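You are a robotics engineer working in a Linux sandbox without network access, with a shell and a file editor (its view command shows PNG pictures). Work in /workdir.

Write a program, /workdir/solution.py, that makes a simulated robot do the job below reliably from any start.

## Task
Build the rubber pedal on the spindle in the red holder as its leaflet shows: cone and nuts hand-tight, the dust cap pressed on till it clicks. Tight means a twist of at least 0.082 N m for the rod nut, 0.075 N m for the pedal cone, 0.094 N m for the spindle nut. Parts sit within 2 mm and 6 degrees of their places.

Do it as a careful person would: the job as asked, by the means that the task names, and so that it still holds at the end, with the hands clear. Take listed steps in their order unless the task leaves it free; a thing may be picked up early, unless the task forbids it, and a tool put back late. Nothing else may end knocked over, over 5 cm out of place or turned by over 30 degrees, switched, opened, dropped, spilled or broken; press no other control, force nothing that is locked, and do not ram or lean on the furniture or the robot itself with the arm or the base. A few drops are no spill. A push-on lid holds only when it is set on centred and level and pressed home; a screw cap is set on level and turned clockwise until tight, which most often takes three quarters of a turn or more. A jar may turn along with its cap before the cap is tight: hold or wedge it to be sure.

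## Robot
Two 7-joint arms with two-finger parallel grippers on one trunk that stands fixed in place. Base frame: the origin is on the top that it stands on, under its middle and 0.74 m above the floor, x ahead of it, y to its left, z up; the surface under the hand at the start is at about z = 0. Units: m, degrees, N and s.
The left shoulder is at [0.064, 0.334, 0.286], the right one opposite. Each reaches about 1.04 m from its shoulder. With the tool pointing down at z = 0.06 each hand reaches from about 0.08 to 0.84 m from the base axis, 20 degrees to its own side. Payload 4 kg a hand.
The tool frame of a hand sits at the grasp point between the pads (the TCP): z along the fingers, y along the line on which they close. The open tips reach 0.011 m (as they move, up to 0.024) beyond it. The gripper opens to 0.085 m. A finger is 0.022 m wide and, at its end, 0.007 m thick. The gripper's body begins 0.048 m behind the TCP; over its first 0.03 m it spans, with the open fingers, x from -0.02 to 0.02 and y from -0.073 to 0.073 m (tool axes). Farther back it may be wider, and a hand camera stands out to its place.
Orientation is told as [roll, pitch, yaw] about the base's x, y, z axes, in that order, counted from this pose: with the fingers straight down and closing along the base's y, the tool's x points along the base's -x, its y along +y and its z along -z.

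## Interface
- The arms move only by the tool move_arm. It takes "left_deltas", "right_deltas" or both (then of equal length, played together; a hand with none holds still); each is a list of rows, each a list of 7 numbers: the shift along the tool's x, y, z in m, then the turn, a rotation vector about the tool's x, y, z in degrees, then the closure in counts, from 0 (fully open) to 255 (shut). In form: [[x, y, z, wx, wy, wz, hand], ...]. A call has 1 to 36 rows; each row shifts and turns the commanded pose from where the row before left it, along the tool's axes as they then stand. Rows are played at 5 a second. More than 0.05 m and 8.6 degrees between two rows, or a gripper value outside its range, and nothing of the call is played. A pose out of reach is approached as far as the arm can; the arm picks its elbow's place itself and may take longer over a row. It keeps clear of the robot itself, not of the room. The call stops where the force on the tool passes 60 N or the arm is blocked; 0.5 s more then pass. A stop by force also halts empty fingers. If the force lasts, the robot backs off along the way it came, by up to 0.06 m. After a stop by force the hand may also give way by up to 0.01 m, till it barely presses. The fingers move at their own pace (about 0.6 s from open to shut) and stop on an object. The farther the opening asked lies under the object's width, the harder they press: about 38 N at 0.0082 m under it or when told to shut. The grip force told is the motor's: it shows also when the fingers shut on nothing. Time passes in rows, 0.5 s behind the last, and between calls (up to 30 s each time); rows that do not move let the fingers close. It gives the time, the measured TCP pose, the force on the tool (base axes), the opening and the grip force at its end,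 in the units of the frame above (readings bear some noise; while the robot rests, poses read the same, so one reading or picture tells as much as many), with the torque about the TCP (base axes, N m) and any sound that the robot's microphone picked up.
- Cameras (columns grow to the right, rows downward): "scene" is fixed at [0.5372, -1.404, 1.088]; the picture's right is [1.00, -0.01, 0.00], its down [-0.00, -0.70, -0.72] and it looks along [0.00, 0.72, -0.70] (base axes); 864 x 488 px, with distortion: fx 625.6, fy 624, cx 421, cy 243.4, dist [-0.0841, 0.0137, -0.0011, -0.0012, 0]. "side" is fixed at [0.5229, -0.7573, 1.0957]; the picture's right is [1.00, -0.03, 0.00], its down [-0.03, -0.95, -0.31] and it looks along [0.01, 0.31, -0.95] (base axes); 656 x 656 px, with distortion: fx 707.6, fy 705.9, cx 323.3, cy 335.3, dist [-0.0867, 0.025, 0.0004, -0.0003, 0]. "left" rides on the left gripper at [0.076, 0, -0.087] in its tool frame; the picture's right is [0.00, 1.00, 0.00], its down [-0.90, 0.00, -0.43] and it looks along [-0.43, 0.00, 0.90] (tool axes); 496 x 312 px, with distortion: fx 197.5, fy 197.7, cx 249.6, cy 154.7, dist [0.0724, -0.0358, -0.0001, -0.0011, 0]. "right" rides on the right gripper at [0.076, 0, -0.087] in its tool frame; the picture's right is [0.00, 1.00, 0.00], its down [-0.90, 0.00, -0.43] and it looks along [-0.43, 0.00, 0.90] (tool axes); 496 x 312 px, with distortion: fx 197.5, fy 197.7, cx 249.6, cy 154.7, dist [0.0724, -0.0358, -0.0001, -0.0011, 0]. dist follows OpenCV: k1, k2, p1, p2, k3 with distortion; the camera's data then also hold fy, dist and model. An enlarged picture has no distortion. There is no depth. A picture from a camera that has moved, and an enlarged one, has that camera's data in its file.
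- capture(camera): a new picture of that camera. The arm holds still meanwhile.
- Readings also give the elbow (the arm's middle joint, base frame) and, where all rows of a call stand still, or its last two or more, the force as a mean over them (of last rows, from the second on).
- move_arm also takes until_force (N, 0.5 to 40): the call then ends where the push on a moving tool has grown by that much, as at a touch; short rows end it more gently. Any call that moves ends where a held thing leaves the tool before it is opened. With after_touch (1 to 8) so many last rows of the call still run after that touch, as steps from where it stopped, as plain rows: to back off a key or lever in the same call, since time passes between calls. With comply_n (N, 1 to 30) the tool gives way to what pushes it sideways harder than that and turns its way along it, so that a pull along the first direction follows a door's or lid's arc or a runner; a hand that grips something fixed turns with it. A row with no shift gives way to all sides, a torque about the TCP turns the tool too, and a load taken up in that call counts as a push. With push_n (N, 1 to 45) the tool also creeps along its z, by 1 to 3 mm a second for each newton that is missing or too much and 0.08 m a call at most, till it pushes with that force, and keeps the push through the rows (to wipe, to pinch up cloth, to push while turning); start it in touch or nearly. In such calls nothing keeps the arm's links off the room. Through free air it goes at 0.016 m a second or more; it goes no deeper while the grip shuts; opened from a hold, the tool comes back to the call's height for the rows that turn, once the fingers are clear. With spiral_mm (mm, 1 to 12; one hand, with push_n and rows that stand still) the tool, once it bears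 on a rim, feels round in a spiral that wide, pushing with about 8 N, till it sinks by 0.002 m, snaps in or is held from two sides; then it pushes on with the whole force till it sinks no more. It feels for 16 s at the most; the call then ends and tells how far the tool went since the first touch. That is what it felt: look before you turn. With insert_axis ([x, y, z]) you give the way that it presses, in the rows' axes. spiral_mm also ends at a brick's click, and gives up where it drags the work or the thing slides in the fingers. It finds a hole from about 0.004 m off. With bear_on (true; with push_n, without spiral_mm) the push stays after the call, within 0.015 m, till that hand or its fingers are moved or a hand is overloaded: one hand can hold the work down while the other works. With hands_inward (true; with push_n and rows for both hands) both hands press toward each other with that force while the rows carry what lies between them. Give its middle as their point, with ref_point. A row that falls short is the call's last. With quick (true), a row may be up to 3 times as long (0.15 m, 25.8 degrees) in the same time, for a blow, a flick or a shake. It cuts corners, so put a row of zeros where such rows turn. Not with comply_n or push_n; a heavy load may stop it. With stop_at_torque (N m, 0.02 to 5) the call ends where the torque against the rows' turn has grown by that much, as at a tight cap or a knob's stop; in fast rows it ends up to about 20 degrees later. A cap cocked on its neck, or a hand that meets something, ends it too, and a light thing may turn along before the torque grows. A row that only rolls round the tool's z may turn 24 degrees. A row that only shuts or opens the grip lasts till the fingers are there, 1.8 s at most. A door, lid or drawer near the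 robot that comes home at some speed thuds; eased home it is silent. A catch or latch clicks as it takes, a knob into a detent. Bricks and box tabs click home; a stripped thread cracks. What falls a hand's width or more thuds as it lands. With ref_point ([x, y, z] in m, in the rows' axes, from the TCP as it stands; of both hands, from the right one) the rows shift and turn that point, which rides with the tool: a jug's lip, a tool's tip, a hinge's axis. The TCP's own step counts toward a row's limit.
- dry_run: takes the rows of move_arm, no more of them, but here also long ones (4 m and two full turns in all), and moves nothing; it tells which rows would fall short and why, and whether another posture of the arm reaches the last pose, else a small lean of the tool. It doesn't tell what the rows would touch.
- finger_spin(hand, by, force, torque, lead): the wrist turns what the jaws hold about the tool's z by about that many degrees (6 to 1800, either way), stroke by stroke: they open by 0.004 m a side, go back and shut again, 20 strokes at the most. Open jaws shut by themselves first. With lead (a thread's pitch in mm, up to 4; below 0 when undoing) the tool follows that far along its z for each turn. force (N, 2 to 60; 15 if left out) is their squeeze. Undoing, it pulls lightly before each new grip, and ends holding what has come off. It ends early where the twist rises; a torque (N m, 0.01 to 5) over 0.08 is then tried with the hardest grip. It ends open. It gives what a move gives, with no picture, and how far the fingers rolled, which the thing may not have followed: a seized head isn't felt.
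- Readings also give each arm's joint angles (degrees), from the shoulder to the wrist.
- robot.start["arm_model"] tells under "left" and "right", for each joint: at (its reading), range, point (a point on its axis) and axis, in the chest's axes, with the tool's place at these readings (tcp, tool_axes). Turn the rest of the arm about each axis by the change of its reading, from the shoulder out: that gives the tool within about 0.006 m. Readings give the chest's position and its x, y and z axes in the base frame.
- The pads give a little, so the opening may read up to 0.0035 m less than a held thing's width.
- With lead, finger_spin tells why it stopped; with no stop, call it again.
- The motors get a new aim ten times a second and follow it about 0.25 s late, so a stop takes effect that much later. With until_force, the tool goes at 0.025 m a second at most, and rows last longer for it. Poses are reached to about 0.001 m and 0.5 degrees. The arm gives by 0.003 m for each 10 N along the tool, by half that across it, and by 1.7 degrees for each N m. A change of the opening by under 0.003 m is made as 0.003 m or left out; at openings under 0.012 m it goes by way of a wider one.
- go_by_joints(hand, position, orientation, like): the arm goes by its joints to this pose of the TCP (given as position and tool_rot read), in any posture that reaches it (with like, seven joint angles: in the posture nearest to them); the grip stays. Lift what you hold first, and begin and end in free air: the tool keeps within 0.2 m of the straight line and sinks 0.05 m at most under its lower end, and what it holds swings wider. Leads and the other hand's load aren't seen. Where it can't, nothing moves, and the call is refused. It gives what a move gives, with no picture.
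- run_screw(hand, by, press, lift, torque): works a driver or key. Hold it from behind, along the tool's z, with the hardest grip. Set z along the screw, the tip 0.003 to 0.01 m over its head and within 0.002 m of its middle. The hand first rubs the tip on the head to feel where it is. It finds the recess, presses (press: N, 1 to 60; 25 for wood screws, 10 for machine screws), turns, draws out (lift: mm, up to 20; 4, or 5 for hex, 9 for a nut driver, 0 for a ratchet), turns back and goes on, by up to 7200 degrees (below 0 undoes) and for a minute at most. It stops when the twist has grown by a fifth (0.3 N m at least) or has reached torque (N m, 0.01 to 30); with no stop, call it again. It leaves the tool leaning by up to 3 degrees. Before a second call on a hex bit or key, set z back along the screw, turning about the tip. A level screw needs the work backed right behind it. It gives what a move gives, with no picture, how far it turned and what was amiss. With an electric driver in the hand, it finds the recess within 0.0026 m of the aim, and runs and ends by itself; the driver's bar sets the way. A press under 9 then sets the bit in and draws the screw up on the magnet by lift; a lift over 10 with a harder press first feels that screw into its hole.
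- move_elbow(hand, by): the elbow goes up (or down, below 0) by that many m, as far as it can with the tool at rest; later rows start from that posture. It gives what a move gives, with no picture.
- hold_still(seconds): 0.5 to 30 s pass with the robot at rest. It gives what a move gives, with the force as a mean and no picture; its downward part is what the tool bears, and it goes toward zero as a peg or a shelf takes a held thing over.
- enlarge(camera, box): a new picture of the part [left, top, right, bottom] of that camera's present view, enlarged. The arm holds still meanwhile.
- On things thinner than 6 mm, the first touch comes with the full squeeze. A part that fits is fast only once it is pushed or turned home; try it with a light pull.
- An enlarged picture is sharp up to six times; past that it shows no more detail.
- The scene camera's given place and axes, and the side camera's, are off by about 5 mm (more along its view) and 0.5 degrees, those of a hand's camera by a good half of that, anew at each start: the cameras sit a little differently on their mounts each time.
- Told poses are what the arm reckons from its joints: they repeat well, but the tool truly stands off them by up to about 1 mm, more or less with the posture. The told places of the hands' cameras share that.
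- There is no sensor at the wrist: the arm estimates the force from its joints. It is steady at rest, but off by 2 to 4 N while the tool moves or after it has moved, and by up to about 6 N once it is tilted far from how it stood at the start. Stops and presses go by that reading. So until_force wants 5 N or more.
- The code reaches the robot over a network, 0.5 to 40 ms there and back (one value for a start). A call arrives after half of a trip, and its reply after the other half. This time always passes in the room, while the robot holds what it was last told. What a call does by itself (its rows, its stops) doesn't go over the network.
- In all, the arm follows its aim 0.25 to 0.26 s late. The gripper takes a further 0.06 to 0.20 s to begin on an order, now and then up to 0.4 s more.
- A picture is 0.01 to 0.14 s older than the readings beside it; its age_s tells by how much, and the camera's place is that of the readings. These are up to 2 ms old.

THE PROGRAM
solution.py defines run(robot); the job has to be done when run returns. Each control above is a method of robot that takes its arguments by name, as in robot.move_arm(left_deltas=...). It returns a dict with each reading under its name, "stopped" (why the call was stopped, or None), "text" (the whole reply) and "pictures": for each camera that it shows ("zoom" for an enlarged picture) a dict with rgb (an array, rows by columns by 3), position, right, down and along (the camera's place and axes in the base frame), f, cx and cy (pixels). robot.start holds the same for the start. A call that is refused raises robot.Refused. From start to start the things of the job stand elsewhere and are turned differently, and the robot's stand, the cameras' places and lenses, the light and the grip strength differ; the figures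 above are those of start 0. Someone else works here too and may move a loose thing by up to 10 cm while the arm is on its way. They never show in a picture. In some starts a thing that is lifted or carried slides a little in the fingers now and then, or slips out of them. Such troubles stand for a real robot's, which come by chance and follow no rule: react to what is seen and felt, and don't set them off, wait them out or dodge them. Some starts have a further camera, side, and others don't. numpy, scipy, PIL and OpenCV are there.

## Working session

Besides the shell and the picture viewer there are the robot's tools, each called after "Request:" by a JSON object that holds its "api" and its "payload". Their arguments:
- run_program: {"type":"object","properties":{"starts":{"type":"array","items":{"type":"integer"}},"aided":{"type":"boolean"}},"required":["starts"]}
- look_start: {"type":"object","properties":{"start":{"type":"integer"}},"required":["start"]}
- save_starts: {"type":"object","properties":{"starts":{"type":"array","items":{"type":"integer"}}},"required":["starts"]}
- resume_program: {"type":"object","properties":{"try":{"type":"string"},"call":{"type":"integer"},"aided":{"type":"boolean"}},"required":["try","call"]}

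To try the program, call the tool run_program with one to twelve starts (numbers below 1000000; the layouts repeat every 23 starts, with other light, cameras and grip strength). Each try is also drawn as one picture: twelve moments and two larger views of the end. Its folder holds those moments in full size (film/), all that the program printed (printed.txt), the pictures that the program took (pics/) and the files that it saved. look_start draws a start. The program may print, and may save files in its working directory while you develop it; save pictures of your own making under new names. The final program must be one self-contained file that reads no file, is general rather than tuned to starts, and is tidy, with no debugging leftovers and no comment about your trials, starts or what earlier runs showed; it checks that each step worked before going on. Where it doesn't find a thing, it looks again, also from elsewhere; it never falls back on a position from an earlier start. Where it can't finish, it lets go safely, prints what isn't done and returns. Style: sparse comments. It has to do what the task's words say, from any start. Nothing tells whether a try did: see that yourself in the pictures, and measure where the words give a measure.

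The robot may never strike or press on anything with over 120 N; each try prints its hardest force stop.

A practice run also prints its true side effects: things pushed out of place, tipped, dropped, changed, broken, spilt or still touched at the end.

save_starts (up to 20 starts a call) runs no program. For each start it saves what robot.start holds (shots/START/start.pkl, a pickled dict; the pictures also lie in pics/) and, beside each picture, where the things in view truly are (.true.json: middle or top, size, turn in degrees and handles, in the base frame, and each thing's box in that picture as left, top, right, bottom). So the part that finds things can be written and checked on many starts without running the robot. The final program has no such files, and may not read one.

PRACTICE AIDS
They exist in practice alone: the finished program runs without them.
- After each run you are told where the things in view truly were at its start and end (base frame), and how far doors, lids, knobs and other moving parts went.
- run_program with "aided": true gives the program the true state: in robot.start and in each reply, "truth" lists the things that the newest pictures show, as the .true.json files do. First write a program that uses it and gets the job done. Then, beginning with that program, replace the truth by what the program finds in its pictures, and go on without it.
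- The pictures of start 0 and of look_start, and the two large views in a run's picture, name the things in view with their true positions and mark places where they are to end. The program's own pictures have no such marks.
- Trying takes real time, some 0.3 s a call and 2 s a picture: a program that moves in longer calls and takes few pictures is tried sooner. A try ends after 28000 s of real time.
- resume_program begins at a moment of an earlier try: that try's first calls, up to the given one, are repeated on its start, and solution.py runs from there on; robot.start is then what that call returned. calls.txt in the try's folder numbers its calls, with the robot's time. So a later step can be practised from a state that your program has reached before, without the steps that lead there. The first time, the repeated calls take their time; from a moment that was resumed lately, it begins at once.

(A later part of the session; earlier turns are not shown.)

```bash
cd /workdir && wc -l src/*.py exp/dev.py exp/rdrop.py && cat src/a_motion.py src/c_space.py
```

```text
   224 src/a_motion.py
   237 src/b_vision.py
   109 src/c_space.py
   223 src/d_parts.py
   163 src/e_bench.py
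   216 src/f_finding.py
   381 src/g_handling.py
   266 src/h_building.py
    12 src/i_run.py
    91 exp/dev.py
    34 exp/rdrop.py
  1956 total
"""Builds the rubber pedal on the spindle in the red holder, in the order of its leaflet.

Lengths are in mm and angles in degrees. The right hand does the work and finds everything with its own camera.
A hand's attitude is (heading, tilt, roll): the heading points to the camera's side, the tilt leans the fingers that way.
"""
import contextlib
import itertools

import cv2
import numpy as np
from scipy.optimize import least_squares
from scipy.spatial.transform import Rotation

UP = np.array([0., 0., 1.])
FLIP = np.diag([1., -1., -1.])
UPPER_ARM, FOREARM, WRIST_TO_TCP = 420.8, 314.3, 309.5


class Trouble(Exception):
    """A step went wrong in a way that another try may mend."""


def vec(*values):
    return np.array(values, float)


def lattice(*axes):
    return np.array(list(itertools.product(*axes)), float)


def steps(half, step):
    return np.arange(-int(half / step), int(half / step) + 1) * step


def wrap(angle, period=360.):
    return (angle + period / 2) % period - period / 2


def turn(rotvec):
    return Rotation.from_rotvec(rotvec, degrees=True).as_matrix()


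def about_z(angle):
    return turn([0, 0, angle])


def toward(angle):
    return about_z(angle)[:, 0]


def bearing(v):
    return np.degrees(np.arctan2(v[1], v[0]))


def angle_of(R):
    return np.degrees(Rotation.from_matrix(R).magnitude())


def attitude(angles):
    return Rotation.from_euler('ZYX', np.asarray(angles, float) * [1, -1, 1], degrees=True).as_matrix() @ FLIP


def angles_of(R):
    return Rotation.from_matrix(R @ FLIP).as_euler('ZYX', degrees=True) * [1, -1, 1]


def tip_reach(gap):
    """How far the fingertips stand beyond the TCP at this opening."""
    return np.sqrt(57.5 ** 2 - (gap / 2 - 5.65) ** 2) - 33


def closure(gap):
    return int(round(np.interp(gap, [0, 11.2, 25.3, 52, 85.3], [252, 220, 180, 100, 0])))


class Pose:
    def __init__(self, p, R=np.eye(3)):
        self.p, self.R = np.array(p, float), R

    def __call__(self, points):
        return np.asarray(points, float) @ self.R.T + self.p

    def __matmul__(self, other):
        return Pose(self(other.p), self.R @ other.R)

    def inverse(self):
        return Pose(-self.R.T @ self.p, self.R.T)

    def moved(self, shift):
        return Pose(self.p + shift, self.R)

    def turned(self, rotvec, centre):
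        return Pose(centre + turn(rotvec) @ (self.p - centre), turn(rotvec) @ self.R)

    @property
    def yaw(self):
        return bearing(self.R[:, 0])

    @property
    def lean(self):
        return np.degrees(np.arccos(np.clip(self.R[2, 2], -1, 1)))


class Hand:
    def __init__(self, robot, side):
        self.robot, self.side, self.count, self.heard = robot, side, 0, ''
        self.shoulder = 1000 * (vec(*robot.start['chest position']) + robot.start['arm_model'][side]['point'][1])
        self.read(robot.start)
        self.sync()

    def read(self, reply):
        def get(name):
            return np.array(reply[f'{self.side}_{name}'], float)
        R = Rotation.from_euler('xyz', get('tool_rot'), degrees=True).as_matrix() @ np.diag([-1., 1., -1.])
        self.pose = Pose(1000 * get('position'), R)
        self.joints, self.force, self.elbow = get('joint angles'), get('ft_force'), 1000 * get('elbow')
        self.gap, self.squeeze = 1000 * float(get('finger_gap')), float(get('grasp_force'))
        self.heard += str(reply.get('heard') or '')
        return reply

    def sync(self):
        """Takes the measured pose for the commanded one."""
        self.aim, self.angles = self.pose.p.copy(), angles_of(self.pose.R)
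        q = self.joints
        near = bearing(self.aim - self.shoulder) + q[6] + q[4] * np.cos(np.radians(q[5]))
        self.angles[0] = near + wrap(self.angles[0] - near)

    def unwound(self, pose):
        angles = angles_of(pose.R)
        ahead = bearing(pose.p - self.shoulder)
        angles[0] = ahead + wrap(angles[0] - ahead)
        return angles

    def posture(self, pose):
        """Wrist distance, wrist bend, wrist roll and elbow place with the elbow up."""
        z = pose.R[:, 2]
        wrist = pose.p - WRIST_TO_TCP * z
        span = np.linalg.norm(wrist - self.shoulder)
        out = (wrist - self.shoulder) / span
        side = np.cross(UP, out)
        along = min((span ** 2 + UPPER_ARM ** 2 - FOREARM ** 2) / (2 * span), UPPER_ARM)
        elbow = self.shoulder + along * out + np.sqrt(UPPER_ARM ** 2 - along ** 2) * np.cross(out, side) / np.linalg.norm(side)
        forearm = (wrist - elbow) / np.linalg.norm(wrist - elbow)
        hinge = np.cross(forearm, z)
        bend = np.degrees(np.arctan2(np.linalg.norm(hinge), forearm @ z))
        roll = np.degrees(np.arctan2(np.cross(hinge, pose.R[:, 1]) @ z, -hinge @ pose.R[:, 1]))
        return span, bend, roll, elbow

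    def reaches(self, pose, spare=0.):
        span, bend, roll, _ = self.posture(pose)
        backward = pose.R[2, 0] < 0 and pose.R[:, 2] @ toward(bearing(pose.p - self.shoulder)) > 0.45
        return 265 + spare < span < 729 - spare and 12 + spare / 2 < bend < 112 and abs(roll) < 168 - spare / 2 and not backward

    def rows(self, p, angles, step):
        shift, swing = p - self.aim, angles - self.angles
        n = int(max(1, np.ceil(np.linalg.norm(shift) / step), np.ceil(np.linalg.norm(swing) / 7.5)))
        rows, R = [], attitude(self.angles)
        for i in range(1, n + 1):
            after = attitude(self.angles + swing * i / n)
            spin = Rotation.from_matrix(R.T @ after).as_rotvec(degrees=True)
            rows.append([*(R.T @ shift / n / 1000).tolist(), *spin.tolist(), self.count])
            R = after
        self.aim, self.angles = np.array(p, float), np.array(angles, float)
        return rows

    def rest(self, n):
        return [[0, 0, 0, 0, 0, 0, self.count]] * n

    def play(self, rows, **options):
        """Plays the rows; returns why they were stopped, if they were."""
        for i in range(0, len(rows), 36):
            reply = self.read(self.robot.move_arm(**{f'{self.side}_deltas': rows[i:i + 36]}, **options))
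            if reply['stopped']:
                self.sync()
                return reply['stopped']
        return None

    def off_aim(self):
        return np.linalg.norm(self.pose.p - self.aim) > 2.5 or angle_of(self.pose.R.T @ attitude(self.angles)) > 0.9

    def move(self, *poses, step=35.):
        """Goes through the poses in free air."""
        for _ in range(3):
            stopped = self.play([row for pose in poses for row in self.rows(pose.p, self.unwound(pose), step) + self.rest(1)])
            if stopped:
                raise Trouble(f'a move was stopped: {stopped}')
            if not self.off_aim():
                return
            self.sync()
            self.raise_elbow(5)
            poses = poses[-1:]
        raise Trouble('a pose is out of reach')

    def settle(self, goal, point=(0, 0, 0), slack=np.diag([0.45, 0.45, 1.2]), tries=5):
        """Brings a point of the tool to its goal. The arm ignores tiny steps, so each one goes by way of a small hop."""
        for attempt in range(tries):
            miss, swing = goal(point) - self.pose(point), wrap(angles_of(goal.R) - angles_of(self.pose.R))
            if np.linalg.norm(np.linalg.solve(slack, miss)) < 1 and np.abs(swing).max() < 0.8:
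                return
            gain = 1 / (1 + attempt / 3)
            p, angles = self.aim + gain * (goal.p - self.pose.p), self.angles + gain * swing
            if self.play(self.rows(p + 3 * UP, angles, 20) + self.rest(1) + self.rows(p, angles, 1.5) + self.rest(1)):
                raise Trouble('the hand met something')

    def shift(self, by, step=10., **options):
        return self.play(self.rows(self.aim + by, self.angles, step) + self.rest(not options), **options)

    def wait(self):
        self.read(self.robot.hold_still(seconds=0.5))

    def raise_elbow(self, sag=25.):
        if self.posture(self.pose)[3][2] - self.elbow[2] > sag:
            self.read(self.robot.move_elbow(hand=self.side, by=0.3))

    def unflip(self):
        """Takes the arm by its joints, from its present pose to the same one with the shoulder facing ahead."""
        orientation = Rotation.from_matrix(self.pose.R @ np.diag([-1., 1., -1.])).as_euler('xyz', degrees=True)
        self.read(self.robot.go_by_joints(hand=self.side, position=(self.pose.p / 1000).tolist(),
                                          orientation=orientation.tolist(), like=[0, 0, 0, 90, 0, 90, 0]))
        self.sync()

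    def grip(self, gap):
        self.count = closure(gap) if gap > 0 else 255
        self.play(self.rest(1))


# Room for the hand. The hand is a cloud of points, the things round it are rounded boxes.

def box_points(xs, ys, zs, spacing):
    axes = [np.linspace(a, b, int(np.ceil(abs(b - a) / spacing)) + 1) for a, b in (xs, ys, zs)]
    grid = np.stack(np.meshgrid(*axes, indexing='ij'), -1)
    shell = np.ones(grid.shape[:3], bool)
    shell[1:-1, 1:-1, 1:-1] = False
    return grid[shell]


BODY = np.vstack([box_points((-20, 20), (-24, 24), (-60, -60), 6),
                  box_points((68, 102), (-13, 13), (-115, -82), 12),
                  box_points((42, 82), (-50, 50), (-170, -126), 20),
                  box_points((-58, -34), (-18, 18), (-125, -84), 13),
                  *(circle(r, z, n=16)[:, :3] for r, z in ((36, -76), (39, -95), (40, -120), (46, -150), (46, -190),
                                                          (46, -240), (55, -290)))])


def finger_points(gap):
    tip, points = tip_reach(gap), []
    for back in (0, 3, 7, 12, 17, 22, 27, 32, 37, 43, 50, 57):
        wide = np.interp(back, [20, 22, 37, 43], [11, 13.5, 13.5, 19.5])
        outer = np.interp(back, [15, 17, 37, 46], [7.5, 14, 14, 31])
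        points.append(box_points((-wide, wide), (gap / 2, gap / 2 + outer), (tip - back, tip - back), 5.6 + back / 10))
    for z in (-92, -76, -59, -42):
        outer = np.interp(z, [-76, tip - 48], [np.interp(gap, [0, 85], [63, 74]), gap / 2 + 31])
        points.append(box_points((-12, 12), (outer - 24, outer), (z, z), 24))
    points = np.vstack(points)
    return np.vstack([points, points * [1, -1, 1]])


def solids(pose, *shapes):
    """Rows for Space. A shape is (x, y, half length, half width, rounding, low, high) in the frame of pose."""
    return [[*pose([x, y, (low + high) / 2]), *pose.R.ravel(), a, b, (high - low) / 2, r] for x, y, a, b, r, low, high in shapes]


def distances(points, rows):
    """From each solid to each point, below zero inside."""
    local = np.abs((points - rows[:, None, :3]) @ rows[:, 3:12].reshape(-1, 3, 3)) - rows[:, None, 12:15]
    side = np.hypot(*np.maximum(local[..., :2], 0).transpose(2, 0, 1)) + np.minimum(local[..., :2].max(2), 0) - rows[:, 15:]
    end = local[..., 2]
    return np.hypot(np.maximum(side, 0), np.maximum(end, 0)) + np.minimum(np.maximum(side, end), 0)


class Space:
    """Tells where the hand, at some opening and perhaps with a load, is clear of the solids and the bench."""

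    def __init__(self, hand, rows, gap, load=np.zeros((0, 3))):
        self.hand, self.rows, self.cloud = hand, np.reshape(rows, (-1, 16)), np.vstack([finger_points(gap), BODY, load])
        self.extent = np.linalg.norm(self.rows[:, 12:15], axis=1) + self.rows[:, 15]

    def clearance(self, tool, enough=25.):
        points = tool(self.cloud)
        outside = np.maximum(points.min(0) - self.rows[:, :3], self.rows[:, :3] - points.max(0))
        near = self.rows[np.linalg.norm(np.maximum(outside, 0), axis=1) < self.extent + enough]
        forearm = np.linspace(tool([0, 0, -WRIST_TO_TCP]), self.hand.posture(tool)[3], 4)
        return min(distances(points, near).min(initial=enough), distances(forearm, self.rows).min() - 55, tool(BODY)[:, 2].min())

    def lowest(self, tool):
        return tool(self.cloud)[:, 2].min()

    def between(self, a, b):
        first, last = self.hand.unwound(a), self.hand.unwound(b)
        n = int(np.ceil((np.linalg.norm(b.p - a.p) + 2 * np.linalg.norm(last - first)) / 12)) + 1
        return [Pose(a.p + (b.p - a.p) * s, attitude(first + (last - first) * s)) for s in np.linspace(0, 1, n + 1)[1:]]

    def passable(self, path, want):
        """Whether the way is in reach and keeps its distance, which near its ends may be as small as it is there."""
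        ends = [(end, min(self.clearance(end), self.lowest(end)) - 1) for end in (path[0], path[-1])]
        poses = [pose for a, b in zip(path, path[1:]) for pose in self.between(a, b)]
        spare = min(0, *(728 - self.hand.posture(end)[0] for end, _ in ends))
        within = [self.hand.reaches(pose, spare) for pose in [path[0], *poses]]
        if not within[-1] or within != sorted(within):
            return False
        for pose in poses[3::4] + poses:
            need = min(want, *(room + 0.15 * np.linalg.norm((pose.p - end.p)[:2]) for end, room in ends))
            if min(self.clearance(pose), self.lowest(pose)) < need:
                return False
        return True

    def raised(self, pose, level, angles=None):
        """The pose with its lowest point lifted to level, drawn in toward the shoulder as far as the reach asks."""
        pose = Pose(pose.p, pose.R if angles is None else attitude(angles))
        pose = pose.moved(UP * max(0., level - self.lowest(pose)))
        inward = -toward(bearing(pose([0, 0, -WRIST_TO_TCP]) - self.hand.shoulder))
        for _ in range(80):
            if self.hand.posture(pose)[0] < 725:
                break
            pose = pose.moved(4 * inward)
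        return pose

    def way(self, start, goal, floor=105.):
        """The poses of a free way, which crosses the bench no lower than floor; none if there is no such way."""
        apart = goal.p - start.p
        for want, erect in ((18, False), (18, True), (9, False), (9, True)):
            if min(self.lowest(start), self.lowest(goal)) > floor or np.linalg.norm(apart[:2]) < 25:
                if self.passable([start, goal], want):
                    return [goal]
            for sideways, level in itertools.product((0, -90, 90, -180, 180), (floor, 165, 215, 290)):
                first, last = (self.hand.unwound(end) * [1, not erect, 1] for end in (start, goal))
                a, b = self.raised(start, level, first), self.raised(goal, level, last)
                middle = Pose((a.p + b.p) / 2 + sideways * toward(bearing(apart) + 90), attitude((first + last) / 2))
                path = [a, self.raised(middle, level), b]
                path = [start, start.moved(25 * UP), *path, goal.moved(25 * UP), goal] if erect else [start, *path, goal]
                if self.passable(path, want):
                    return path[1:]
        return []
```

```bash
cd /workdir && cat src/d_parts.py
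```

```text
# The parts. Each has its origin in the middle of its underside.

UPRIGHT = Pose([0, 0, 0])
ROD, SPINDLE_TOP, ROD_TOP = 29., 139.5, 83.
BOLTS = np.array([(x, y, 11.3) for x in (-49., 49.) for y in (-27., 27.)])
BOLT_HEADS = np.vstack([hexagon(9.85, bolt[2], bolt[:2]) for bolt in BOLTS])
HOLDER_SHAPES = [(0, 0, 57, 35, 0, 0, 8), (0, 0, 13, 13, 0, 0, 30), (0, 0, 0, 0, 4, 0, SPINDLE_TOP),
                 *((x, y, 0, 0, 5.7, 0, z) for x, y, z in BOLTS),
                 *((x, 0, 6, 19, 0, 0, 37) for x in (-ROD, ROD)),
                 *((x, y, 6, 2.5, 0, 0, 47) for x in (-ROD, ROD) for y in (-16.5, 16.5))]
PLATE = polygon([side * (vec(ROD, 0) + 13.2 * toward(a)[:2]) for side in (1, -1) for a in range(-90, 91, 30)], 3, 2.)


def foot(top, eye):
    """The lower edge of the sides under an anticlockwise top edge, where they face the eye."""
    sight = eye - top[:, :3]
    facing = sight[:, 0] * top[:, 4] - sight[:, 1] * top[:, 3] > 0.2 * np.abs(sight[:, 2])
    return top[facing] * [1, 1, 0, 1, 1, 1]


def uprights(corners, height, eye, n=12):
    """The upright edges of a box that the eye sees."""
    corners = np.array(corners, float)
    along, sight = np.roll(corners, -1, 0) - corners, eye - np.c_[corners, np.full(len(corners), height)]
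    along /= np.linalg.norm(along, axis=1, keepdims=True)
    facing = sight[:, 0] * along[:, 1] - sight[:, 1] * along[:, 0] > 0.1 * np.abs(sight[:, 2])
    seen = corners[facing | np.roll(facing, 1)]
    return np.vstack([np.zeros((0, 6))] + [line([*c, 0], [*c, height], n, 0.05) for c in seen])


def round_outline(height, radius, *inner):
    def outline(eye):
        top = circle(radius, height, n=48)
        steep = np.linalg.norm(eye[:2]) < 0.15 * (eye[2] - height) + radius
        sides = [] if steep or height < 5 else [flanks(eye, radius, 0, height, n=int(height / 2.5))]
        return np.vstack([top, *(circle(r, height, n=28) for r in inner), foot(top, eye), *sides])
    return outline


def nut_outline(flats, hole, height):
    return lambda eye: np.vstack([hexagon(flats, height), circle(hole, height, n=20), foot(hexagon(flats, height), eye)])


def tip_outline(radius, flat, height, centre=(0, 0)):
    """The chamfered end of the spindle or of a rod."""
    def outline(eye):
        rim = circle(radius, height - radius + flat, centre, 32)
        far = (rim[:, :2] - centre) @ (eye[:2] - centre) < 0.2 * radius * (eye[2] - height)
        return np.vstack([circle(flat, height, centre, 24), rim[far]])
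    return outline


def cap_outline(eye):
    shoulder = circle(14.7, 27.3, n=48)
    return np.vstack([circle(13.6, 29.85, n=64), shoulder[shoulder[:, :2] @ eye[:2] > 5 * eye[2]]])


def inner_plate_outline(eye):
    return np.vstack([PLATE, circle(4.65, 3, n=24)])


def outer_plate_outline(eye):
    return np.vstack([PLATE, circle(9.15, 3, n=32), circle(3.3, 3, (-ROD, 0), 16), circle(3.3, 3, (ROD, 0), 16)])


def block_top_outline(eye):
    return mirrored([(-12, -12.3), (13, -12.3), (13, -8), (6, -8)], 66, 1.2)


def block_outline(eye):
    corners = [(-12, -12.3), (13, -12.3), (13, 12.3), (-12, 12.3)]
    return np.vstack([block_top_outline(eye), circle(3.35, 66, n=24), uprights(corners, 66, eye),
                      foot(polygon(corners, 66, 2.), eye)])


def reflector_outline(eye):
    corners = [(-1.65, -7.25), (1.65, -7.25), (1.65, 7.25), (-1.65, 7.25)]
    top = polygon(corners, 50.3, 0.9)
    return np.vstack([top, uprights(corners, 50.3, eye), foot(top, eye)])


def rods_outline(eye):
    return np.vstack([ROD_END(eye - [x, 0, 0]) + [x, 0, 0, 0, 0, 0] for x in (-ROD, ROD)])


SPINDLE, ROD_END = tip_outline(4, 2.6, SPINDLE_TOP), tip_outline(3, 1.7, ROD_TOP)


class Kind:
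    """What the parts of one name have in common.

    face: points on its top, and tone: their tone less the bench's. rest: the height of the underside as the part is
    laid out. period: the turn after which it looks the same, 0 if round. holds: each a heading in its frame, the width
    across it there, and how awkward that is. pinch: the height where the pads bear. depth: how far they reach below that.
    """
    tilts, ways = range(0, 70, 5), [UPRIGHT]

    def __init__(self, name, outline, shapes, face, tone, rest, period, holds, pinch, depth):
        self.name, self.outline, self.shapes, self.face, self.tone = name, outline, shapes, face[:, :3], tone
        self.rest, self.period, self.holds, self.pinch, self.depth = rest, period, holds, pinch, depth
        self.turns = steps(30 if period == 60 else 6 * bool(period), 6)
        self.height, self.upright, self.plan = max(shape[6] for shape in shapes), self, outline(400 * UP)
        self.radius = np.linalg.norm(self.plan[:, :2], axis=1).max()
        self.hull = np.vstack([circle(r + 1e-3, z, (x + i * a, y + j * b), 8 if r else 1)[:, :3]
                               for x, y, a, b, r, low, high in shapes for z in np.linspace(low, high, 2 + int((high - low) / 12))
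                               for i in np.linspace(-1, 1, 1 + int(np.ceil(a / 5))) for j in np.linspace(-1, 1, 1 + int(np.ceil(b / 5)))])

    def pinches(self, way):
        """Each hold with the point where the pads bear, for the part turned that way."""
        return [(self.pinch * UP, *hold) for hold in self.holds]

    def matches(self, view, frame, half, finest, count=1):
        pixel = np.clip(self.radius / 20, finest, 1.5)
        yaws = np.arange(0, self.period or 1, min(12, 130 * pixel / self.radius))
        return view.matches(self.plan, frame, half, pixel, yaws, count)


def round_kind(name, radius, height, inner, tone, rest, pinch, depth, outline=None):
    return Kind(name, outline or round_outline(height, radius, *inner), [(0, 0, 0, 0, radius, 0, height)],
                circle((radius + inner[-1]) / 2, height), tone, rest, 0, [(a, 2 * radius, 0) for a in range(0, 360, 5)], pinch, depth)


def nut_kind(name, flats, hole, height, tone):
    holds = [(a, flats, 0) if a % 60 == 30 else (a, 1.13 * flats, 30) for a in range(0, 360, 5)]
    return Kind(name, nut_outline(flats, hole, height), [(0, 0, 0, 0, flats / 3 ** 0.5, 0, height)],
                circle((flats / 2 + hole) / 2 + 0.2, height), tone, 0, 60, holds, height / 2 + 1, height / 2 - 1)


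class Fallen(Kind):
    """How a part looks on its side, with its middle over the origin and its axis along x.

    ways: the poses that the part itself may have in that frame, one for each end that may be its top.
    """
    tilts = range(-40, 60, 5)

    def __init__(self, upright, edges, width, thick, tone, period=180, down=0):
        x, y = upright.height / 2, width / 2
        holds = [(0, width, 10), (180, width, 10), (90, 2 * x, 25), (270, 2 * x, 25)]
        super().__init__(upright.name, lambda eye: edges, [(0, 0, x, y, 0, 0, thick)], oblong(x / 2, y / 2, thick, 3), tone,
                         0, period, holds, thick / 2, 8)
        self.upright = upright
        self.ways = [Pose(thick / 2 * UP - x * toward(end), about_z(end) @ turn([0, 90, 0]) @ about_z(-down))
                     for end in range(0, 360, period)]

    def pinches(self, way):
        return [(way(self.upright.pinch * UP), heading, width, 0) for heading, width, _ in self.holds[:2]] + super().pinches(way)


class Inverted(Kind):
    """How a round part looks that stands on its top. It is only taken so aslant that the hand can lay it on its side."""
    tilts = (-40, 50, 55, 60)

    def __init__(self, upright, rings, pinch):
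        edges = np.vstack([circle(radius, z) for radius, z in rings])
        super().__init__(upright.name, lambda eye: edges, upright.shapes, circle((rings[0][0] + rings[1][0]) / 2, rings[0][1]),
                         upright.tone, 0, 0, upright.holds, pinch, 14)
        self.upright, self.ways = upright, [Pose(upright.height * UP, FLIP)]


STEEL, BLACK = (0.35, 0.23, 0.12), (-0.55, 0.2, 0.16)
SEAL = round_kind('dust seal', 12, 4, [6.1, 7], (0.07, 0.85, -0.52), 19, 2, 4.5)
RACE = round_kind('ball race', 10.3, 3.2, [6.5], (0.18, 0.38, -0.19), 19, 2, 4.5)
WASHER = round_kind('brass washer', 8.7, 2, [4.7], (0, 0.47, -0.7), 19, 1, 2.5)
BARREL = round_kind('barrel', 8.3, 66, [5.75], STEEL, 0, 56, 12)
CUP = round_kind('race cup', 12.6, 11, [11.6], (-0.27, 0.68, -0.34), 0, 8, 3.5)
CONE = round_kind('cone', 9.4, 13.5, [4.6], BLACK, 0, 9, 4)
CAP = round_kind('dust cap', 14.7, 32, [0], STEEL, 0, 21, 7, cap_outline)
ROD_NUT = nut_kind('rod nut', 11.7, 3.35, 8, STEEL)
SPINDLE_NUT = nut_kind('spindle nut', 13, 4.75, 6.9, BLACK)
INNER_PLATE = Kind('inner plate', inner_plate_outline,
                   [(0, 0, ROD, 0, 13.2, 0, 3), (-ROD, 0, 0, 0, 3, 0, ROD_TOP), (ROD, 0, 0, 0, 3, 0, ROD_TOP)],
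                   oblong(20, 9, 3, 5), STEEL, 3.7, 180, [(90, 64, 0), (270, 64, 0)], 71, 12)
OUTER_PLATE = Kind('outer plate', outer_plate_outline, [(0, 0, ROD, 0, 13.2, 0, 3)],
                   oblong(20, 11, 3, 5), STEEL, 12, 180, [(0, 26.4, 0), (180, 26.4, 0)], 1.5, 4.5)
BLOCK = Kind('tread block', block_outline, [(0.5, 0, 12.5, 12, 0, 0, 66)],
             oblong(4.7, 9, 66, 3), BLACK, 0, 360, [(0, 24, 0), (180, 24, 0)], 56, 12)
REFLECTOR = Kind('reflector', reflector_outline, [(0, 0, 1.7, 7.3, 0, 0, 50.5)], oblong(0.5, 6, 50.3), (0.24, 0.63, -0.58),
                 5, 180, [(0, 14.7, 0), (180, 14.7, 0), (90, 3.4, 40), (270, 3.4, 40)], 45, 7)
ORANGE = (0, 0.7, -0.68)
CONE_SIDE = mirrored([(-6.7, -6.2), (-3.5, -6.2), (-3.5, -9.4), (6.7, -9.4)], 9.4)
CUP_SIDE = mirrored([(-5.5, -8.6), (-2.5, -8.6), (-2.5, -12.6), (5.5, -12.6)], 12.6)
FALLEN = [Fallen(BARREL, oblong(33, 6.3, 15), 16.6, 16.6, STEEL), Fallen(CAP, oblong(15, 11.5, 26), 29.4, 29.4, STEEL),
          Fallen(BLOCK, oblong(33, 12.25, 24.5), 24.5, 24.5, BLACK), Fallen(CONE, CONE_SIDE, 18.8, 18.8, BLACK, 360),
          Fallen(REFLECTOR, oblong(25.25, 7.3, 3.4), 14.7, 3.4, ORANGE),
          Fallen(REFLECTOR, oblong(25.25, 1.7, 14.6), 3.4, 14.6, ORANGE, down=90),
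          Fallen(CUP, CUP_SIDE, 25.2, 25.2, CUP.tone, 360)]
UPSET = FALLEN + [Inverted(CONE, [(6.2, 13.5), (4.6, 13.5), (9.4, 10.2)], 8), Inverted(CUP, [(8.6, 11), (4.6, 11), (12.6, 8)], 6),
                  Inverted(CAP, [(14.7, 32), (13.3, 32)], 18)]
KIT = {SEAL: 1, RACE: 2, INNER_PLATE: 1, BARREL: 1, BLOCK: 2, REFLECTOR: 2, OUTER_PLATE: 1, ROD_NUT: 2, CUP: 1, CONE: 1,
       WASHER: 1, SPINDLE_NUT: 1, CAP: 1}
PEG = [(0, 0, 21.5, 24, 0, -19, -9), (0, 0, 0, 0, 6.5, -9, -0.5), (0, 0, 0, 0, 4, -0.5, 5)]
SUPPORTS = {SEAL: PEG, RACE: PEG, WASHER: PEG, REFLECTOR: [(0, 0, 25, 18.5, 0, -5, 17)],
            OUTER_PLATE: [(x, 0, 4, 22, 0, -12, -0.5) for x in (-15.7, 15.7)]}


class Part:
    def __init__(self, kind):
        self.kind, self.pose, self.way, self.seat, self.home = kind, None, None, None, None
        self.lost, self.stray, self.fitted = True, False, False

    def lay(self, kind, pose, way=None):
        """Notes how the part lies loose. Its stand, if it is on one, stays there once the part is taken."""
        self.kind, self.pose, self.way, self.lost = kind, pose, way, False
        if self.on_stand():
            self.home = pose

    def on_stand(self):
        return self.kind in SUPPORTS and abs(self.pose.p[2] - self.kind.rest) < 2.5 and self.pose.lean < 3

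    def lose(self):
        self.lost, self.stray, self.fitted = True, True, False

    @property
    def top(self):
        return self.pose([0, 0, self.kind.height])

    def support(self):
        return solids(self.home, *SUPPORTS[self.kind.upright]) if self.home else []

    def solids(self):
        return [] if self.lost else solids(self.pose, *self.kind.shapes)
```

```bash
cd /workdir && cat src/g_handling.py
```

```text
FRONT = -140


def grip_for(kind, heading, width, tilt=0., roll=0., room=np.inf, way=UPRIGHT):
    """The part's pose in the tool's frame, given the room under the part. Of a tilted pad only the lower corner reaches it."""
    s, c, depth = np.sin(np.radians(abs(tilt))), np.cos(np.radians(tilt)), min(kind.depth, kind.pinch + max(room, 0) - 0.4)
    if depth < 22 * s:
        x, back = np.sign(tilt) * (depth / (2 * s) - 11), depth / (2 * c)
    else:
        x, back = 0., (depth - 11 * s) / c
    R = attitude([heading, tilt, roll])
    return Pose(way(kind.upright.pinch * UP) - R @ [x, 0, tip_reach(width) - back], R).inverse()


def rights(grip):
    """Whether a part, taken like this as it lies, comes upright with the hand tilted by 50 and the camera above it."""
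    return grip.R[:, 2] @ vec(0.766, 0, -0.643) > 0.99


class Place:
    """Where a part goes: its seat, the height at which it meets its guide, and the guide's outline and pose."""

    def __init__(self, seat, entry, outline, guide):
        self.seat, self.entry, self.outline, self.guide = seat, entry, outline, guide


class Handler(Finder):
    """Picks parts up and brings them over their places."""

    def __init__(self, robot):
        super().__init__(robot)
        self.width = self.shown = 0.

    def sight(self, part):
        """Measures a loose part from above; returns the view if it is there."""
        kind = part.kind
        self.overlook(part.top, 185, without=[part])
        view = self.camera.look(part.pose(kind.hull), 12)
        turns = [a + b for a in (range(0, 360, 90) if kind is BLOCK else [0]) for b in kind.turns]
        outline = self.visible(kind.outline, part.pose, [part])
        pose, share = spot(view, outline, part.pose, 8, [1, 1, 0.3, 0, 0, 3 * bool(kind.period)], turns)
        log('sight', kind.name, pose.p, pose.yaw, share, self.likeness(view, kind, pose), show=(view, outline, pose))
        if share > 0.38 and self.likeness(view, kind, pose) > (0.15 if kind in FALLEN else 0.05):
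            part.lay(pose)
            return view
        return None

    def seatings(self, kind, grip, width, seat):
        """The ways to hold the part at its seat: cost, the part's pose, and how far above it the hand must let go."""
        space, options = Space(self.hand, self.obstacles(), width + 6), []
        for yaw in np.arange(0, 360, kind.period or 15):
            pose = seat @ Pose([0, 0, 0], about_z(yaw))
            tool = pose @ grip.inverse()
            if not (self.hand.reaches(tool, 4) and self.hand.reaches(tool.moved((152 + 0.3 * kind.height - seat.p[2]) * UP), 4)):
                continue
            for above in (0, 2, 4, 6, 9, 12, 15, 18, 22, 26, 30, 35, 40, 45):
                room = space.clearance(tool.moved(above * UP))
                if room > 1.5:
                    _, bend, twist = np.abs(self.hand.posture(tool)[:3])
                    strain = twist / 15 + max(0, twist - 120) / 3 + max(0, bend - 75) / 2
                    options.append((2 * above + 3 * max(0, 4 - room) + strain, pose, above))
                    break
        return sorted(options, key=lambda o: o[0])

    def ways(self, part):
        """How a part may be turned. Of a block or cap on its side, a look at both ends tells which is the top."""
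        kind, found = part.kind.upright, []
        if kind is part.kind or kind not in (BLOCK, CAP):
            return part.kind.ways
        for way in part.kind.ways:
            pose = part.pose @ way
            top = pose(kind.height * UP)
            try:
                self.overlook(top, 140, aside=120 * pose.R[:, 2], without=[part])
            except Trouble:
                found.append((0., way))
                continue
            view = self.camera.look(top, 26)
            for rolled in [way @ Pose([0, 0, 0], about_z(a)) for a in range(0, 360, 90 if kind is BLOCK else 360)]:
                found.append((self.top_likeness(view, kind, part.pose @ rolled), rolled))
        return [max(found, key=lambda f: f[0])[1]]

    def top_likeness(self, view, kind, pose):
        """Above zero where the end shows the notch of a block's slot, or the shut end of a cap."""
        if kind is BLOCK:
            notch, face = (np.median(view.tones(pose(model[:, :3])), 0) for model in (oblong(1.5, 4, 66) + [9.5, 0, 0, 0, 0, 0], circle(5, 66)))
            log('end', np.linalg.norm(notch - face), show=(view, block_top_outline, pose))
            return np.linalg.norm(notch - face) - 0.2
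        seen, share = fit_pose([view], kind.outline, pose, [1, 1, 1, 0, 0, 0])
        log('end', share, np.median(view.tones(pose(circle(8, 31)[:, :3])), 0) - self.green, show=(view, kind.outline, seen))
        return share - 0.4

    def plan_grip(self, part, seat):
        """The best way, if any, to take the part: its pose in the tool's frame, the width between the pads, and how it is turned."""
        kind, options = part.kind, []
        rolls = steps(12 * (kind is OUTER_PLATE), 4)
        for way, (heading, width, awkward), tilt, roll in itertools.product(self.ways(part), kind.holds, kind.tilts, rolls):
            grip = grip_for(kind, heading, width, tilt, roll, (part.pose.p - self.holder.p)[2], way)
            tool = part.pose @ grip.inverse()
            if self.hand.reaches(tool, 3) and self.hand.reaches(tool.moved(30 * UP), 3):
                twist = abs(self.hand.posture(tool)[2])
                cost = abs(tilt) / 2 + 8 * abs(roll) + twist / 20 + max(0, twist - 130) / 3 + awkward
                cost += 50 * (kind in FALLEN and not rights(grip @ way))
                options.append((cost, grip, width, way, tool, (heading * bool(kind.period), tilt, roll)))
        best, spaces, seated = (np.inf,), {}, {}
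        for cost, grip, width, way, tool, key in sorted(options, key=lambda o: o[0]):
            if cost >= best[0]:
                break
            if key not in seated:
                seated[key] = 0 if kind in FALLEN else min((o[0] for o in self.seatings(kind, grip, width, seat)), default=np.inf)
            cost += seated[key]
            if cost < best[0]:
                space = spaces.setdefault(width, Space(self.hand, self.obstacles([part]), width + 11))
                room = min(space.clearance(tool), 2 * space.clearance(tool.moved(30 * UP)) - 4)
                blind = self.hidden(part.pose(kind.face[::3]), tool(self.camera.mount.p) + 18 * UP, [part]).mean()
                cost += 4 * max(0, 9 - room) + 15 * blind if room > 1 else np.inf
                if cost < best[0] and space.way(self.hand.pose, tool.moved(30 * UP)):
                    best = cost, grip, width, way, room
        if best[0] == np.inf:
            return None
        log('grip', kind.name, best[0], angles_of((part.pose @ best[1].inverse()).R), best[2], 'room', best[4], 'slant', 180 - (best[1] @ best[3]).lean)
        return best[1:4]

    def fetch(self, part, seat):
        """Takes a loose part up, wherever it has got to.

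        One that lies badly on its side is laid elsewhere first, and a fallen block is stood up to see where its slot faces.
        """
        for _ in range(7):
            if part.lost:
                self.find_again(part)
            above, kind = self.sight(part), part.kind
            if not above:
                self.give_up_on(part)
                continue
            plan = self.plan_grip(part, seat)
            if not plan:
                self.drag_clear(part)
                continue
            grip, width, way = plan
            self.pick(part, grip, width, way, above)
            if kind in FALLEN and not rights(grip @ way):
                self.set_aside(kind, way, grip_for(kind, 0, width, kind.tilts[0], room=0, way=kind.ways[0]) @ kind.ways[0])
            elif kind in FALLEN and kind.upright is BLOCK:
                self.set_aside(BLOCK, UPRIGHT, self.grip)
            else:
                return
        raise Trouble(f'the {part.kind.name} was not found again')

    def drag_clear(self, part):
        """Drags a low part that the fingers cannot get round toward more room, with the shut fingertips on its face."""
        hand, kind, rows, options = self.hand, part.kind, np.array(self.obstacles([part])), []
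        space, hull, face = Space(hand, rows, 0), part.pose(kind.hull), part.pose(kind.face[0, 2] * UP)
        ahead, tight = bearing(face - hand.shoulder), min(distances(hull, rows).min(), 3)
        for shift in [far * toward(a) for far in (25, 50) for a in range(0, 360, 20)]:
            rooms = [distances(hull + s * shift, rows).min() for s in (0.1, 0.3, 0.5, 0.75, 1)]
            if kind.height < 30 and min(rooms) > tight - 0.3 and self.holder.inverse()(face + shift)[1] > FRONT:
                cost = max(0, np.linalg.norm(face + shift - hand.shoulder) - 650) / 4 - min(rooms[-1], 50)
                options += [(cost + tilt / 4 + abs(side) / 30, shift, attitude([ahead + side, tilt, 0]))
                            for side in steps(150, 15) for tilt in (0, 15, 30, 45)]
        for _, shift, R in sorted(options, key=lambda o: o[0]):
            tip = finger_points(0) @ R.T
            tool = Pose(face - tip[tip[:, 2] < tip[:, 2].min() + 0.5].mean(0), R)
            poses = [tool.moved(by) for by in (0 * UP, 15 * UP, shift / 2, shift)]
            if all(hand.reaches(pose, 3) and space.clearance(pose) > 2 for pose in poses) and space.way(hand.pose, poses[1]):
                break
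        else:
            self.give_up_on(part)
            raise Trouble(f'the {kind.name} cannot be reached')
        log('drag', self.holder.R.T @ shift, angles_of(R))
        self.set_gap(0)
        self.travel(poses[1])
        hand.shift(-19 * UP, 1, until_force=6)
        log('drag touch', hand.pose.p - tool.p, hand.force)
        hand.shift(shift - 1.5 * UP, 2, until_force=15)
        log('dragged', hand.pose.p - tool.p - shift, hand.force)
        part.pose = part.pose.moved((hand.pose.p - tool.p) * [1, 1, 0])
        self.rise()

    def pick(self, part, grip, width, way, above):
        hand, kind, turning = self.hand, part.kind, 2 * bool(part.kind.period)
        self.set_gap(width + 11)
        lift = (kind.height - kind.pinch + kind.depth + 10) * UP
        self.travel((part.pose @ grip.inverse()).moved(lift))
        view = self.camera.look(part.pose(kind.hull), 5)
        outline = self.visible(lambda eye: placed(kind.upright.outline(way.inverse()(eye)), way), part.pose, [part])
        near, share = spot(view, outline, part.pose, 2 + (kind in FALLEN), [1, 1, 0.3, 0, 0, turning])
        log('hover', near.p - part.pose.p, share, show=(view, outline, near))
        if share < (0.15 if kind in FALLEN else 0.3):
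            raise Trouble(f'the {kind.name} has been moved')
        start = Pose((near.p + part.pose.p) / 2, near.R)
        part.pose, share = fit_pose([above, view], outline, start, [1, 1, 1, 0, 0, turning])
        log('both', part.pose.p, part.pose.yaw, share)
        tool = part.pose @ grip.inverse()
        hand.settle(tool.moved(lift), tries=3)
        self.descend(tool)
        if part.top[2] < self.holder.p[2] + 6:
            hand.shift(-5 * UP, 0.5, until_force=6)
            log('touch', tool.inverse()(hand.pose.p), hand.force, self.space().lowest(hand.pose))
            part.pose.p[2] += hand.pose.p[2] - tool.p[2]
        before = hand.pose
        hand.grip(max(width - 10, 0))
        log('gap', hand.gap, hand.squeeze, hand.force)
        self.width = width
        if not self.holding():
            self.give_up_on(part)
            raise Trouble(f'the {kind.name} was not gripped')
        part.kind, part.pose = kind.upright, part.pose @ way
        self.held, self.grip = part, before.inverse() @ part.pose
        self.grip.p[1] -= self.grip(part.kind.pinch * UP)[1]
        self.check_grip(lifted=False)
        hand.shift((35 if kind is REFLECTOR else 14) * UP, 3)
        self.check_grip()

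    def descend(self, tool):
        """Lowers the open fingers round a part."""
        for _ in range(2):
            if not self.hand.shift(tool.p - self.hand.pose.p, 3, until_force=8):
                break
        log('at', tool.inverse()(self.hand.pose.p))
        if np.linalg.norm(self.hand.pose.p - tool.p) > 2.4:
            raise Trouble('the fingers met something on their way down')

    def holding(self):
        return max(self.width - 4.5, 1.2) < self.hand.gap < self.width + 2.5

    def check_grip(self, lifted=True, pushed=False):
        """Measures how the part sits in the fingers, and returns the share of it that lies on edges.

        Once lifted it may have slid along the pads; if pushed, it may have swung about them.
        """
        kind = self.held.kind
        if not self.holding():
            raise Trouble(f'the {kind.name} has slipped out')
        hull = (self.hand.pose @ self.grip)(kind.hull)
        view = self.camera.look(np.vstack([hull, hull - 8 * UP]), 6)
        tool, grip = view.told @ self.camera.told.inverse(), self.grip
        pose, pivot = tool @ grip, kind.pinch * UP
        normal = max((UP, pose.R[:, 2]), key=lambda way: abs(way @ (view.camera.p - pose(pivot))))
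        axes = np.c_[np.cross(tool.R[:, 1], normal), tool.R[:, 1], normal]
        shown = kind.outline if lifted and not pushed else self.visible(kind.outline, pose, [self.held])

        def outline(eye):
            model = shown(eye)
            x, y, z = np.abs(grip(model[:, :3]).T)
            return model[(y < self.hand.gap / 2 - 0.7) | (x > 12) | (z > tip_reach(self.hand.gap))]

        def refined(starts, shifts, spread):
            start, _ = search(view, outline, starts, shifts, 1.5)
            return fit_pose([view], outline, start, spread, pivot, (4, 3, 2.5, 2), axes)

        if lifted:
            before, long = pose, np.ptp(kind.hull, axis=0).max()
            pose, share = refined([before], np.zeros((1, 3)), [0.3, 0.3, 0.3, 0.5, 0.5, 1])
            swing, play = (16, 3) if long > 60 else (50 * pushed, 0.5)
            slides = [(UP, 0, 0.03)] if pushed else [(UP, 0.3 * kind.height + 2, 0.15), (np.cross(axes[:, 1], UP), 0.3 * long, 0.25)]
            found = [(pose, share, 0.)]
            for (way, far, margin), yaw in itertools.product(slides if pushed or share < 0.85 * self.shown else [], steps(play, 1.5)):
                starts = [before.turned(angle * axes[:, 1] + yaw * UP, before(pivot)) for angle in steps(swing, 2)]
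                found.append((*refined(starts, steps(far, 0.4)[:, None] * way, [0.4, 0.4, 0.5, play, play, play + 0.5]), margin))
            pose, share, _ = max(found, key=lambda f: f[1] - f[2])
        else:
            pose, share = refined([pose], lattice(steps(3.5, 0.25), steps(1, 0.25), [0]) @ axes.T, [0.6, 0.6, 0.02, 0.5, 0.3, 1])
            self.shown = max(share, 0.6)
        self.grip = tool.inverse() @ pose
        log('held', self.grip(pivot) - grip(pivot), Rotation.from_matrix(self.grip.R @ grip.R.T).as_rotvec(degrees=True), share, self.hand.gap, '| true', true_offset(self, pose), show=(view, outline, pose))
        return share

    def bring(self, place):
        """Holds the part just over its guide and notes its seat. Returns how far above the seat to let go."""
        part, kind = self.held, self.held.kind
        points = place.guide(place.outline(300 * UP)[:, :3])
        for _, part.seat, above in self.seatings(kind, self.grip, self.width, place.seat):
            lookout = self.lookout((part.seat @ self.grip.inverse()).R, points)
            if lookout and self.space().way(self.hand.pose, lookout):
                break
        else:
            raise Trouble(f'the {kind.name} cannot be set on as it is held')
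        log('seat', angles_of((part.seat @ self.grip.inverse()).R), above)
        self.travel(lookout)
        view = self.camera.look(points, 5)
        seen, share = spot(view, place.outline, place.guide, 2.5, [1, 1, 0.3, 0, 0, 2 * (kind in (OUTER_PLATE, REFLECTOR))])
        log('target', seen.p - place.guide.p, wrap(seen.yaw - place.guide.yaw), share, show=(view, place.outline, seen))
        if share > 0.4:
            part.seat = seen @ place.guide.inverse() @ part.seat
        self.travel(self.tool_at(place.entry + 6 + 0.3 * kind.height))
        self.check_grip()
        return above

    def tool_at(self, z, aside=(0, 0, 0)):
        """The tool's pose with the held part at the height z over its seat's place."""
        seat = self.held.seat
        return seat.moved((self.holder.p[2] + z - seat.p[2]) * UP + aside) @ self.grip.inverse()

    def lookout(self, R, points):
        """A pose of the tool from which the camera sees the points past the load, as steeply as may be."""
        space, middle = self.space(), points.mean(0)
        load = self.grip(self.held.kind.hull)
        blind = self.camera.pixel(Pose([0, 0, 0]), np.vstack([load, finger_points(self.hand.gap)]))
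        heading = angles_of(R)[0]
        for out, aside, up in sorted(lattice(range(-220, 221, 10), (0, -25, 25, -50, 50), range(125, 290, 15)),
                                     key=lambda o: np.hypot(o[0], o[1]) + o[2] / 4):
            eye = middle + about_z(heading) @ [out, aside, up]
            tool = Pose(eye - R @ self.camera.mount.p, R)
            uv = self.camera.pixel(tool, points[::4])
            if self.sees(tool, points[::4], 0.04) and np.linalg.norm(uv[:, None] - blind, axis=2).min() > 10:
                if self.hand.reaches(tool, 2) and space.clearance(tool) > 15 and space.lowest(tool) > 105:
                    return tool
        return None

    def height(self):
        return (self.hand.pose @ self.grip).p[2] - self.holder.p[2]

    def sink(self, z, step=1., force=8):
        """Lowers the held part to the height z; tells whether it got there."""
        for _ in range(4):
            before = self.height()
            stopped = self.hand.shift((z - before) * UP, step, until_force=force)
            log('sink', z, '->', (self.hand.pose @ self.grip).p - self.holder.p, self.hand.force, stopped)
            if not self.holding():
                raise Trouble(f'the {self.held.kind.name} has slipped out')
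            if not stopped or before - self.height() < 2 or self.height() < z + 1.5:
                break
        return self.height() < z + 1.8

    def line_up(self, z, aside=(0, 0, 0), **options):
        """Settles the held part at the height z over its seat, and again if it has shifted in the fingers meanwhile."""
        for _ in range(3):
            before = self.grip
            self.hand.settle(self.tool_at(z, aside), before.p, **options)
            self.check_grip()
            if np.linalg.norm(self.grip.p - before.p) < 0.7:
                return

    def enter(self, z, depth):
        """Threads the part on at the height z, feeling round a little if it stands on the guide's end."""
        hand = self.hand
        self.line_up(z + 5)
        log('settled', (hand.pose @ self.grip).p - self.held.seat.p)
        start, angles, stood = hand.aim, hand.angles, z
        for far, side in [(0, 0), *itertools.product((1.3, 2.6), (0, 180, 60, 240, 120, 300))]:
            if far:
                hand.play(hand.rows(start + far * toward(angles[0] + side), angles, 3) + hand.rest(1))
            if self.sink(z - depth) or self.height() < stood - 2.3:
                return
            stood = max(stood, self.height())
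        raise Trouble(f'the {self.held.kind.name} does not go on')

    def let_go(self):
        self.hand.grip(self.width + 6)
        self.held.pose, self.held = self.hand.pose @ self.grip, None
        self.rise()

    def set_aside(self, kind, way, next_grip):
        """Sets the held part on a free place in front of the holder, turned that way, where the next grip can take it."""
        hand, part, space = self.hand, self.held, Space(self.hand, self.obstacles(), self.width + 11)
        places = self.holder(lattice(range(-220, 221, 20), range(FRONT, 61, 20), [0]))
        room = np.minimum(distances(places, np.array(self.obstacles())).min(0), 70)
        for place in places[np.argsort(np.abs(np.linalg.norm(places - hand.shoulder, axis=1) - 620) / 10 - room)]:
            options = []
            for yaw in range(0, 360, 15):
                pose = Pose(place, about_z(yaw))
                tools = [pose.moved(z * UP) @ way @ grip.inverse() for grip in (self.grip, next_grip) for z in (0, 35, 120)]
                if all(hand.reaches(tool, 16) and space.clearance(tool) > 12 for tool in tools):
                    options.append((max(max(abs(hand.posture(tool)[2]), 1.3 * hand.posture(tool)[1]) for tool in tools), yaw, pose))
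            if options:
                pose = min(options)[2]
                log('aside', self.holder.inverse()(pose.p), pose.yaw, angles_of((pose @ way @ self.grip.inverse()).R))
                self.set_down(pose @ way)
                part.kind, part.pose = kind, pose
                return
        raise Trouble(f'there is no room to set the {kind.name} down')

    def set_down(self, pose):
        tool = pose @ self.grip.inverse()
        self.travel(tool.moved(35 * UP))
        self.hand.settle(tool.moved(20 * UP))
        self.hand.shift(-23 * UP, 1.5, until_force=6)
        self.let_go()
```

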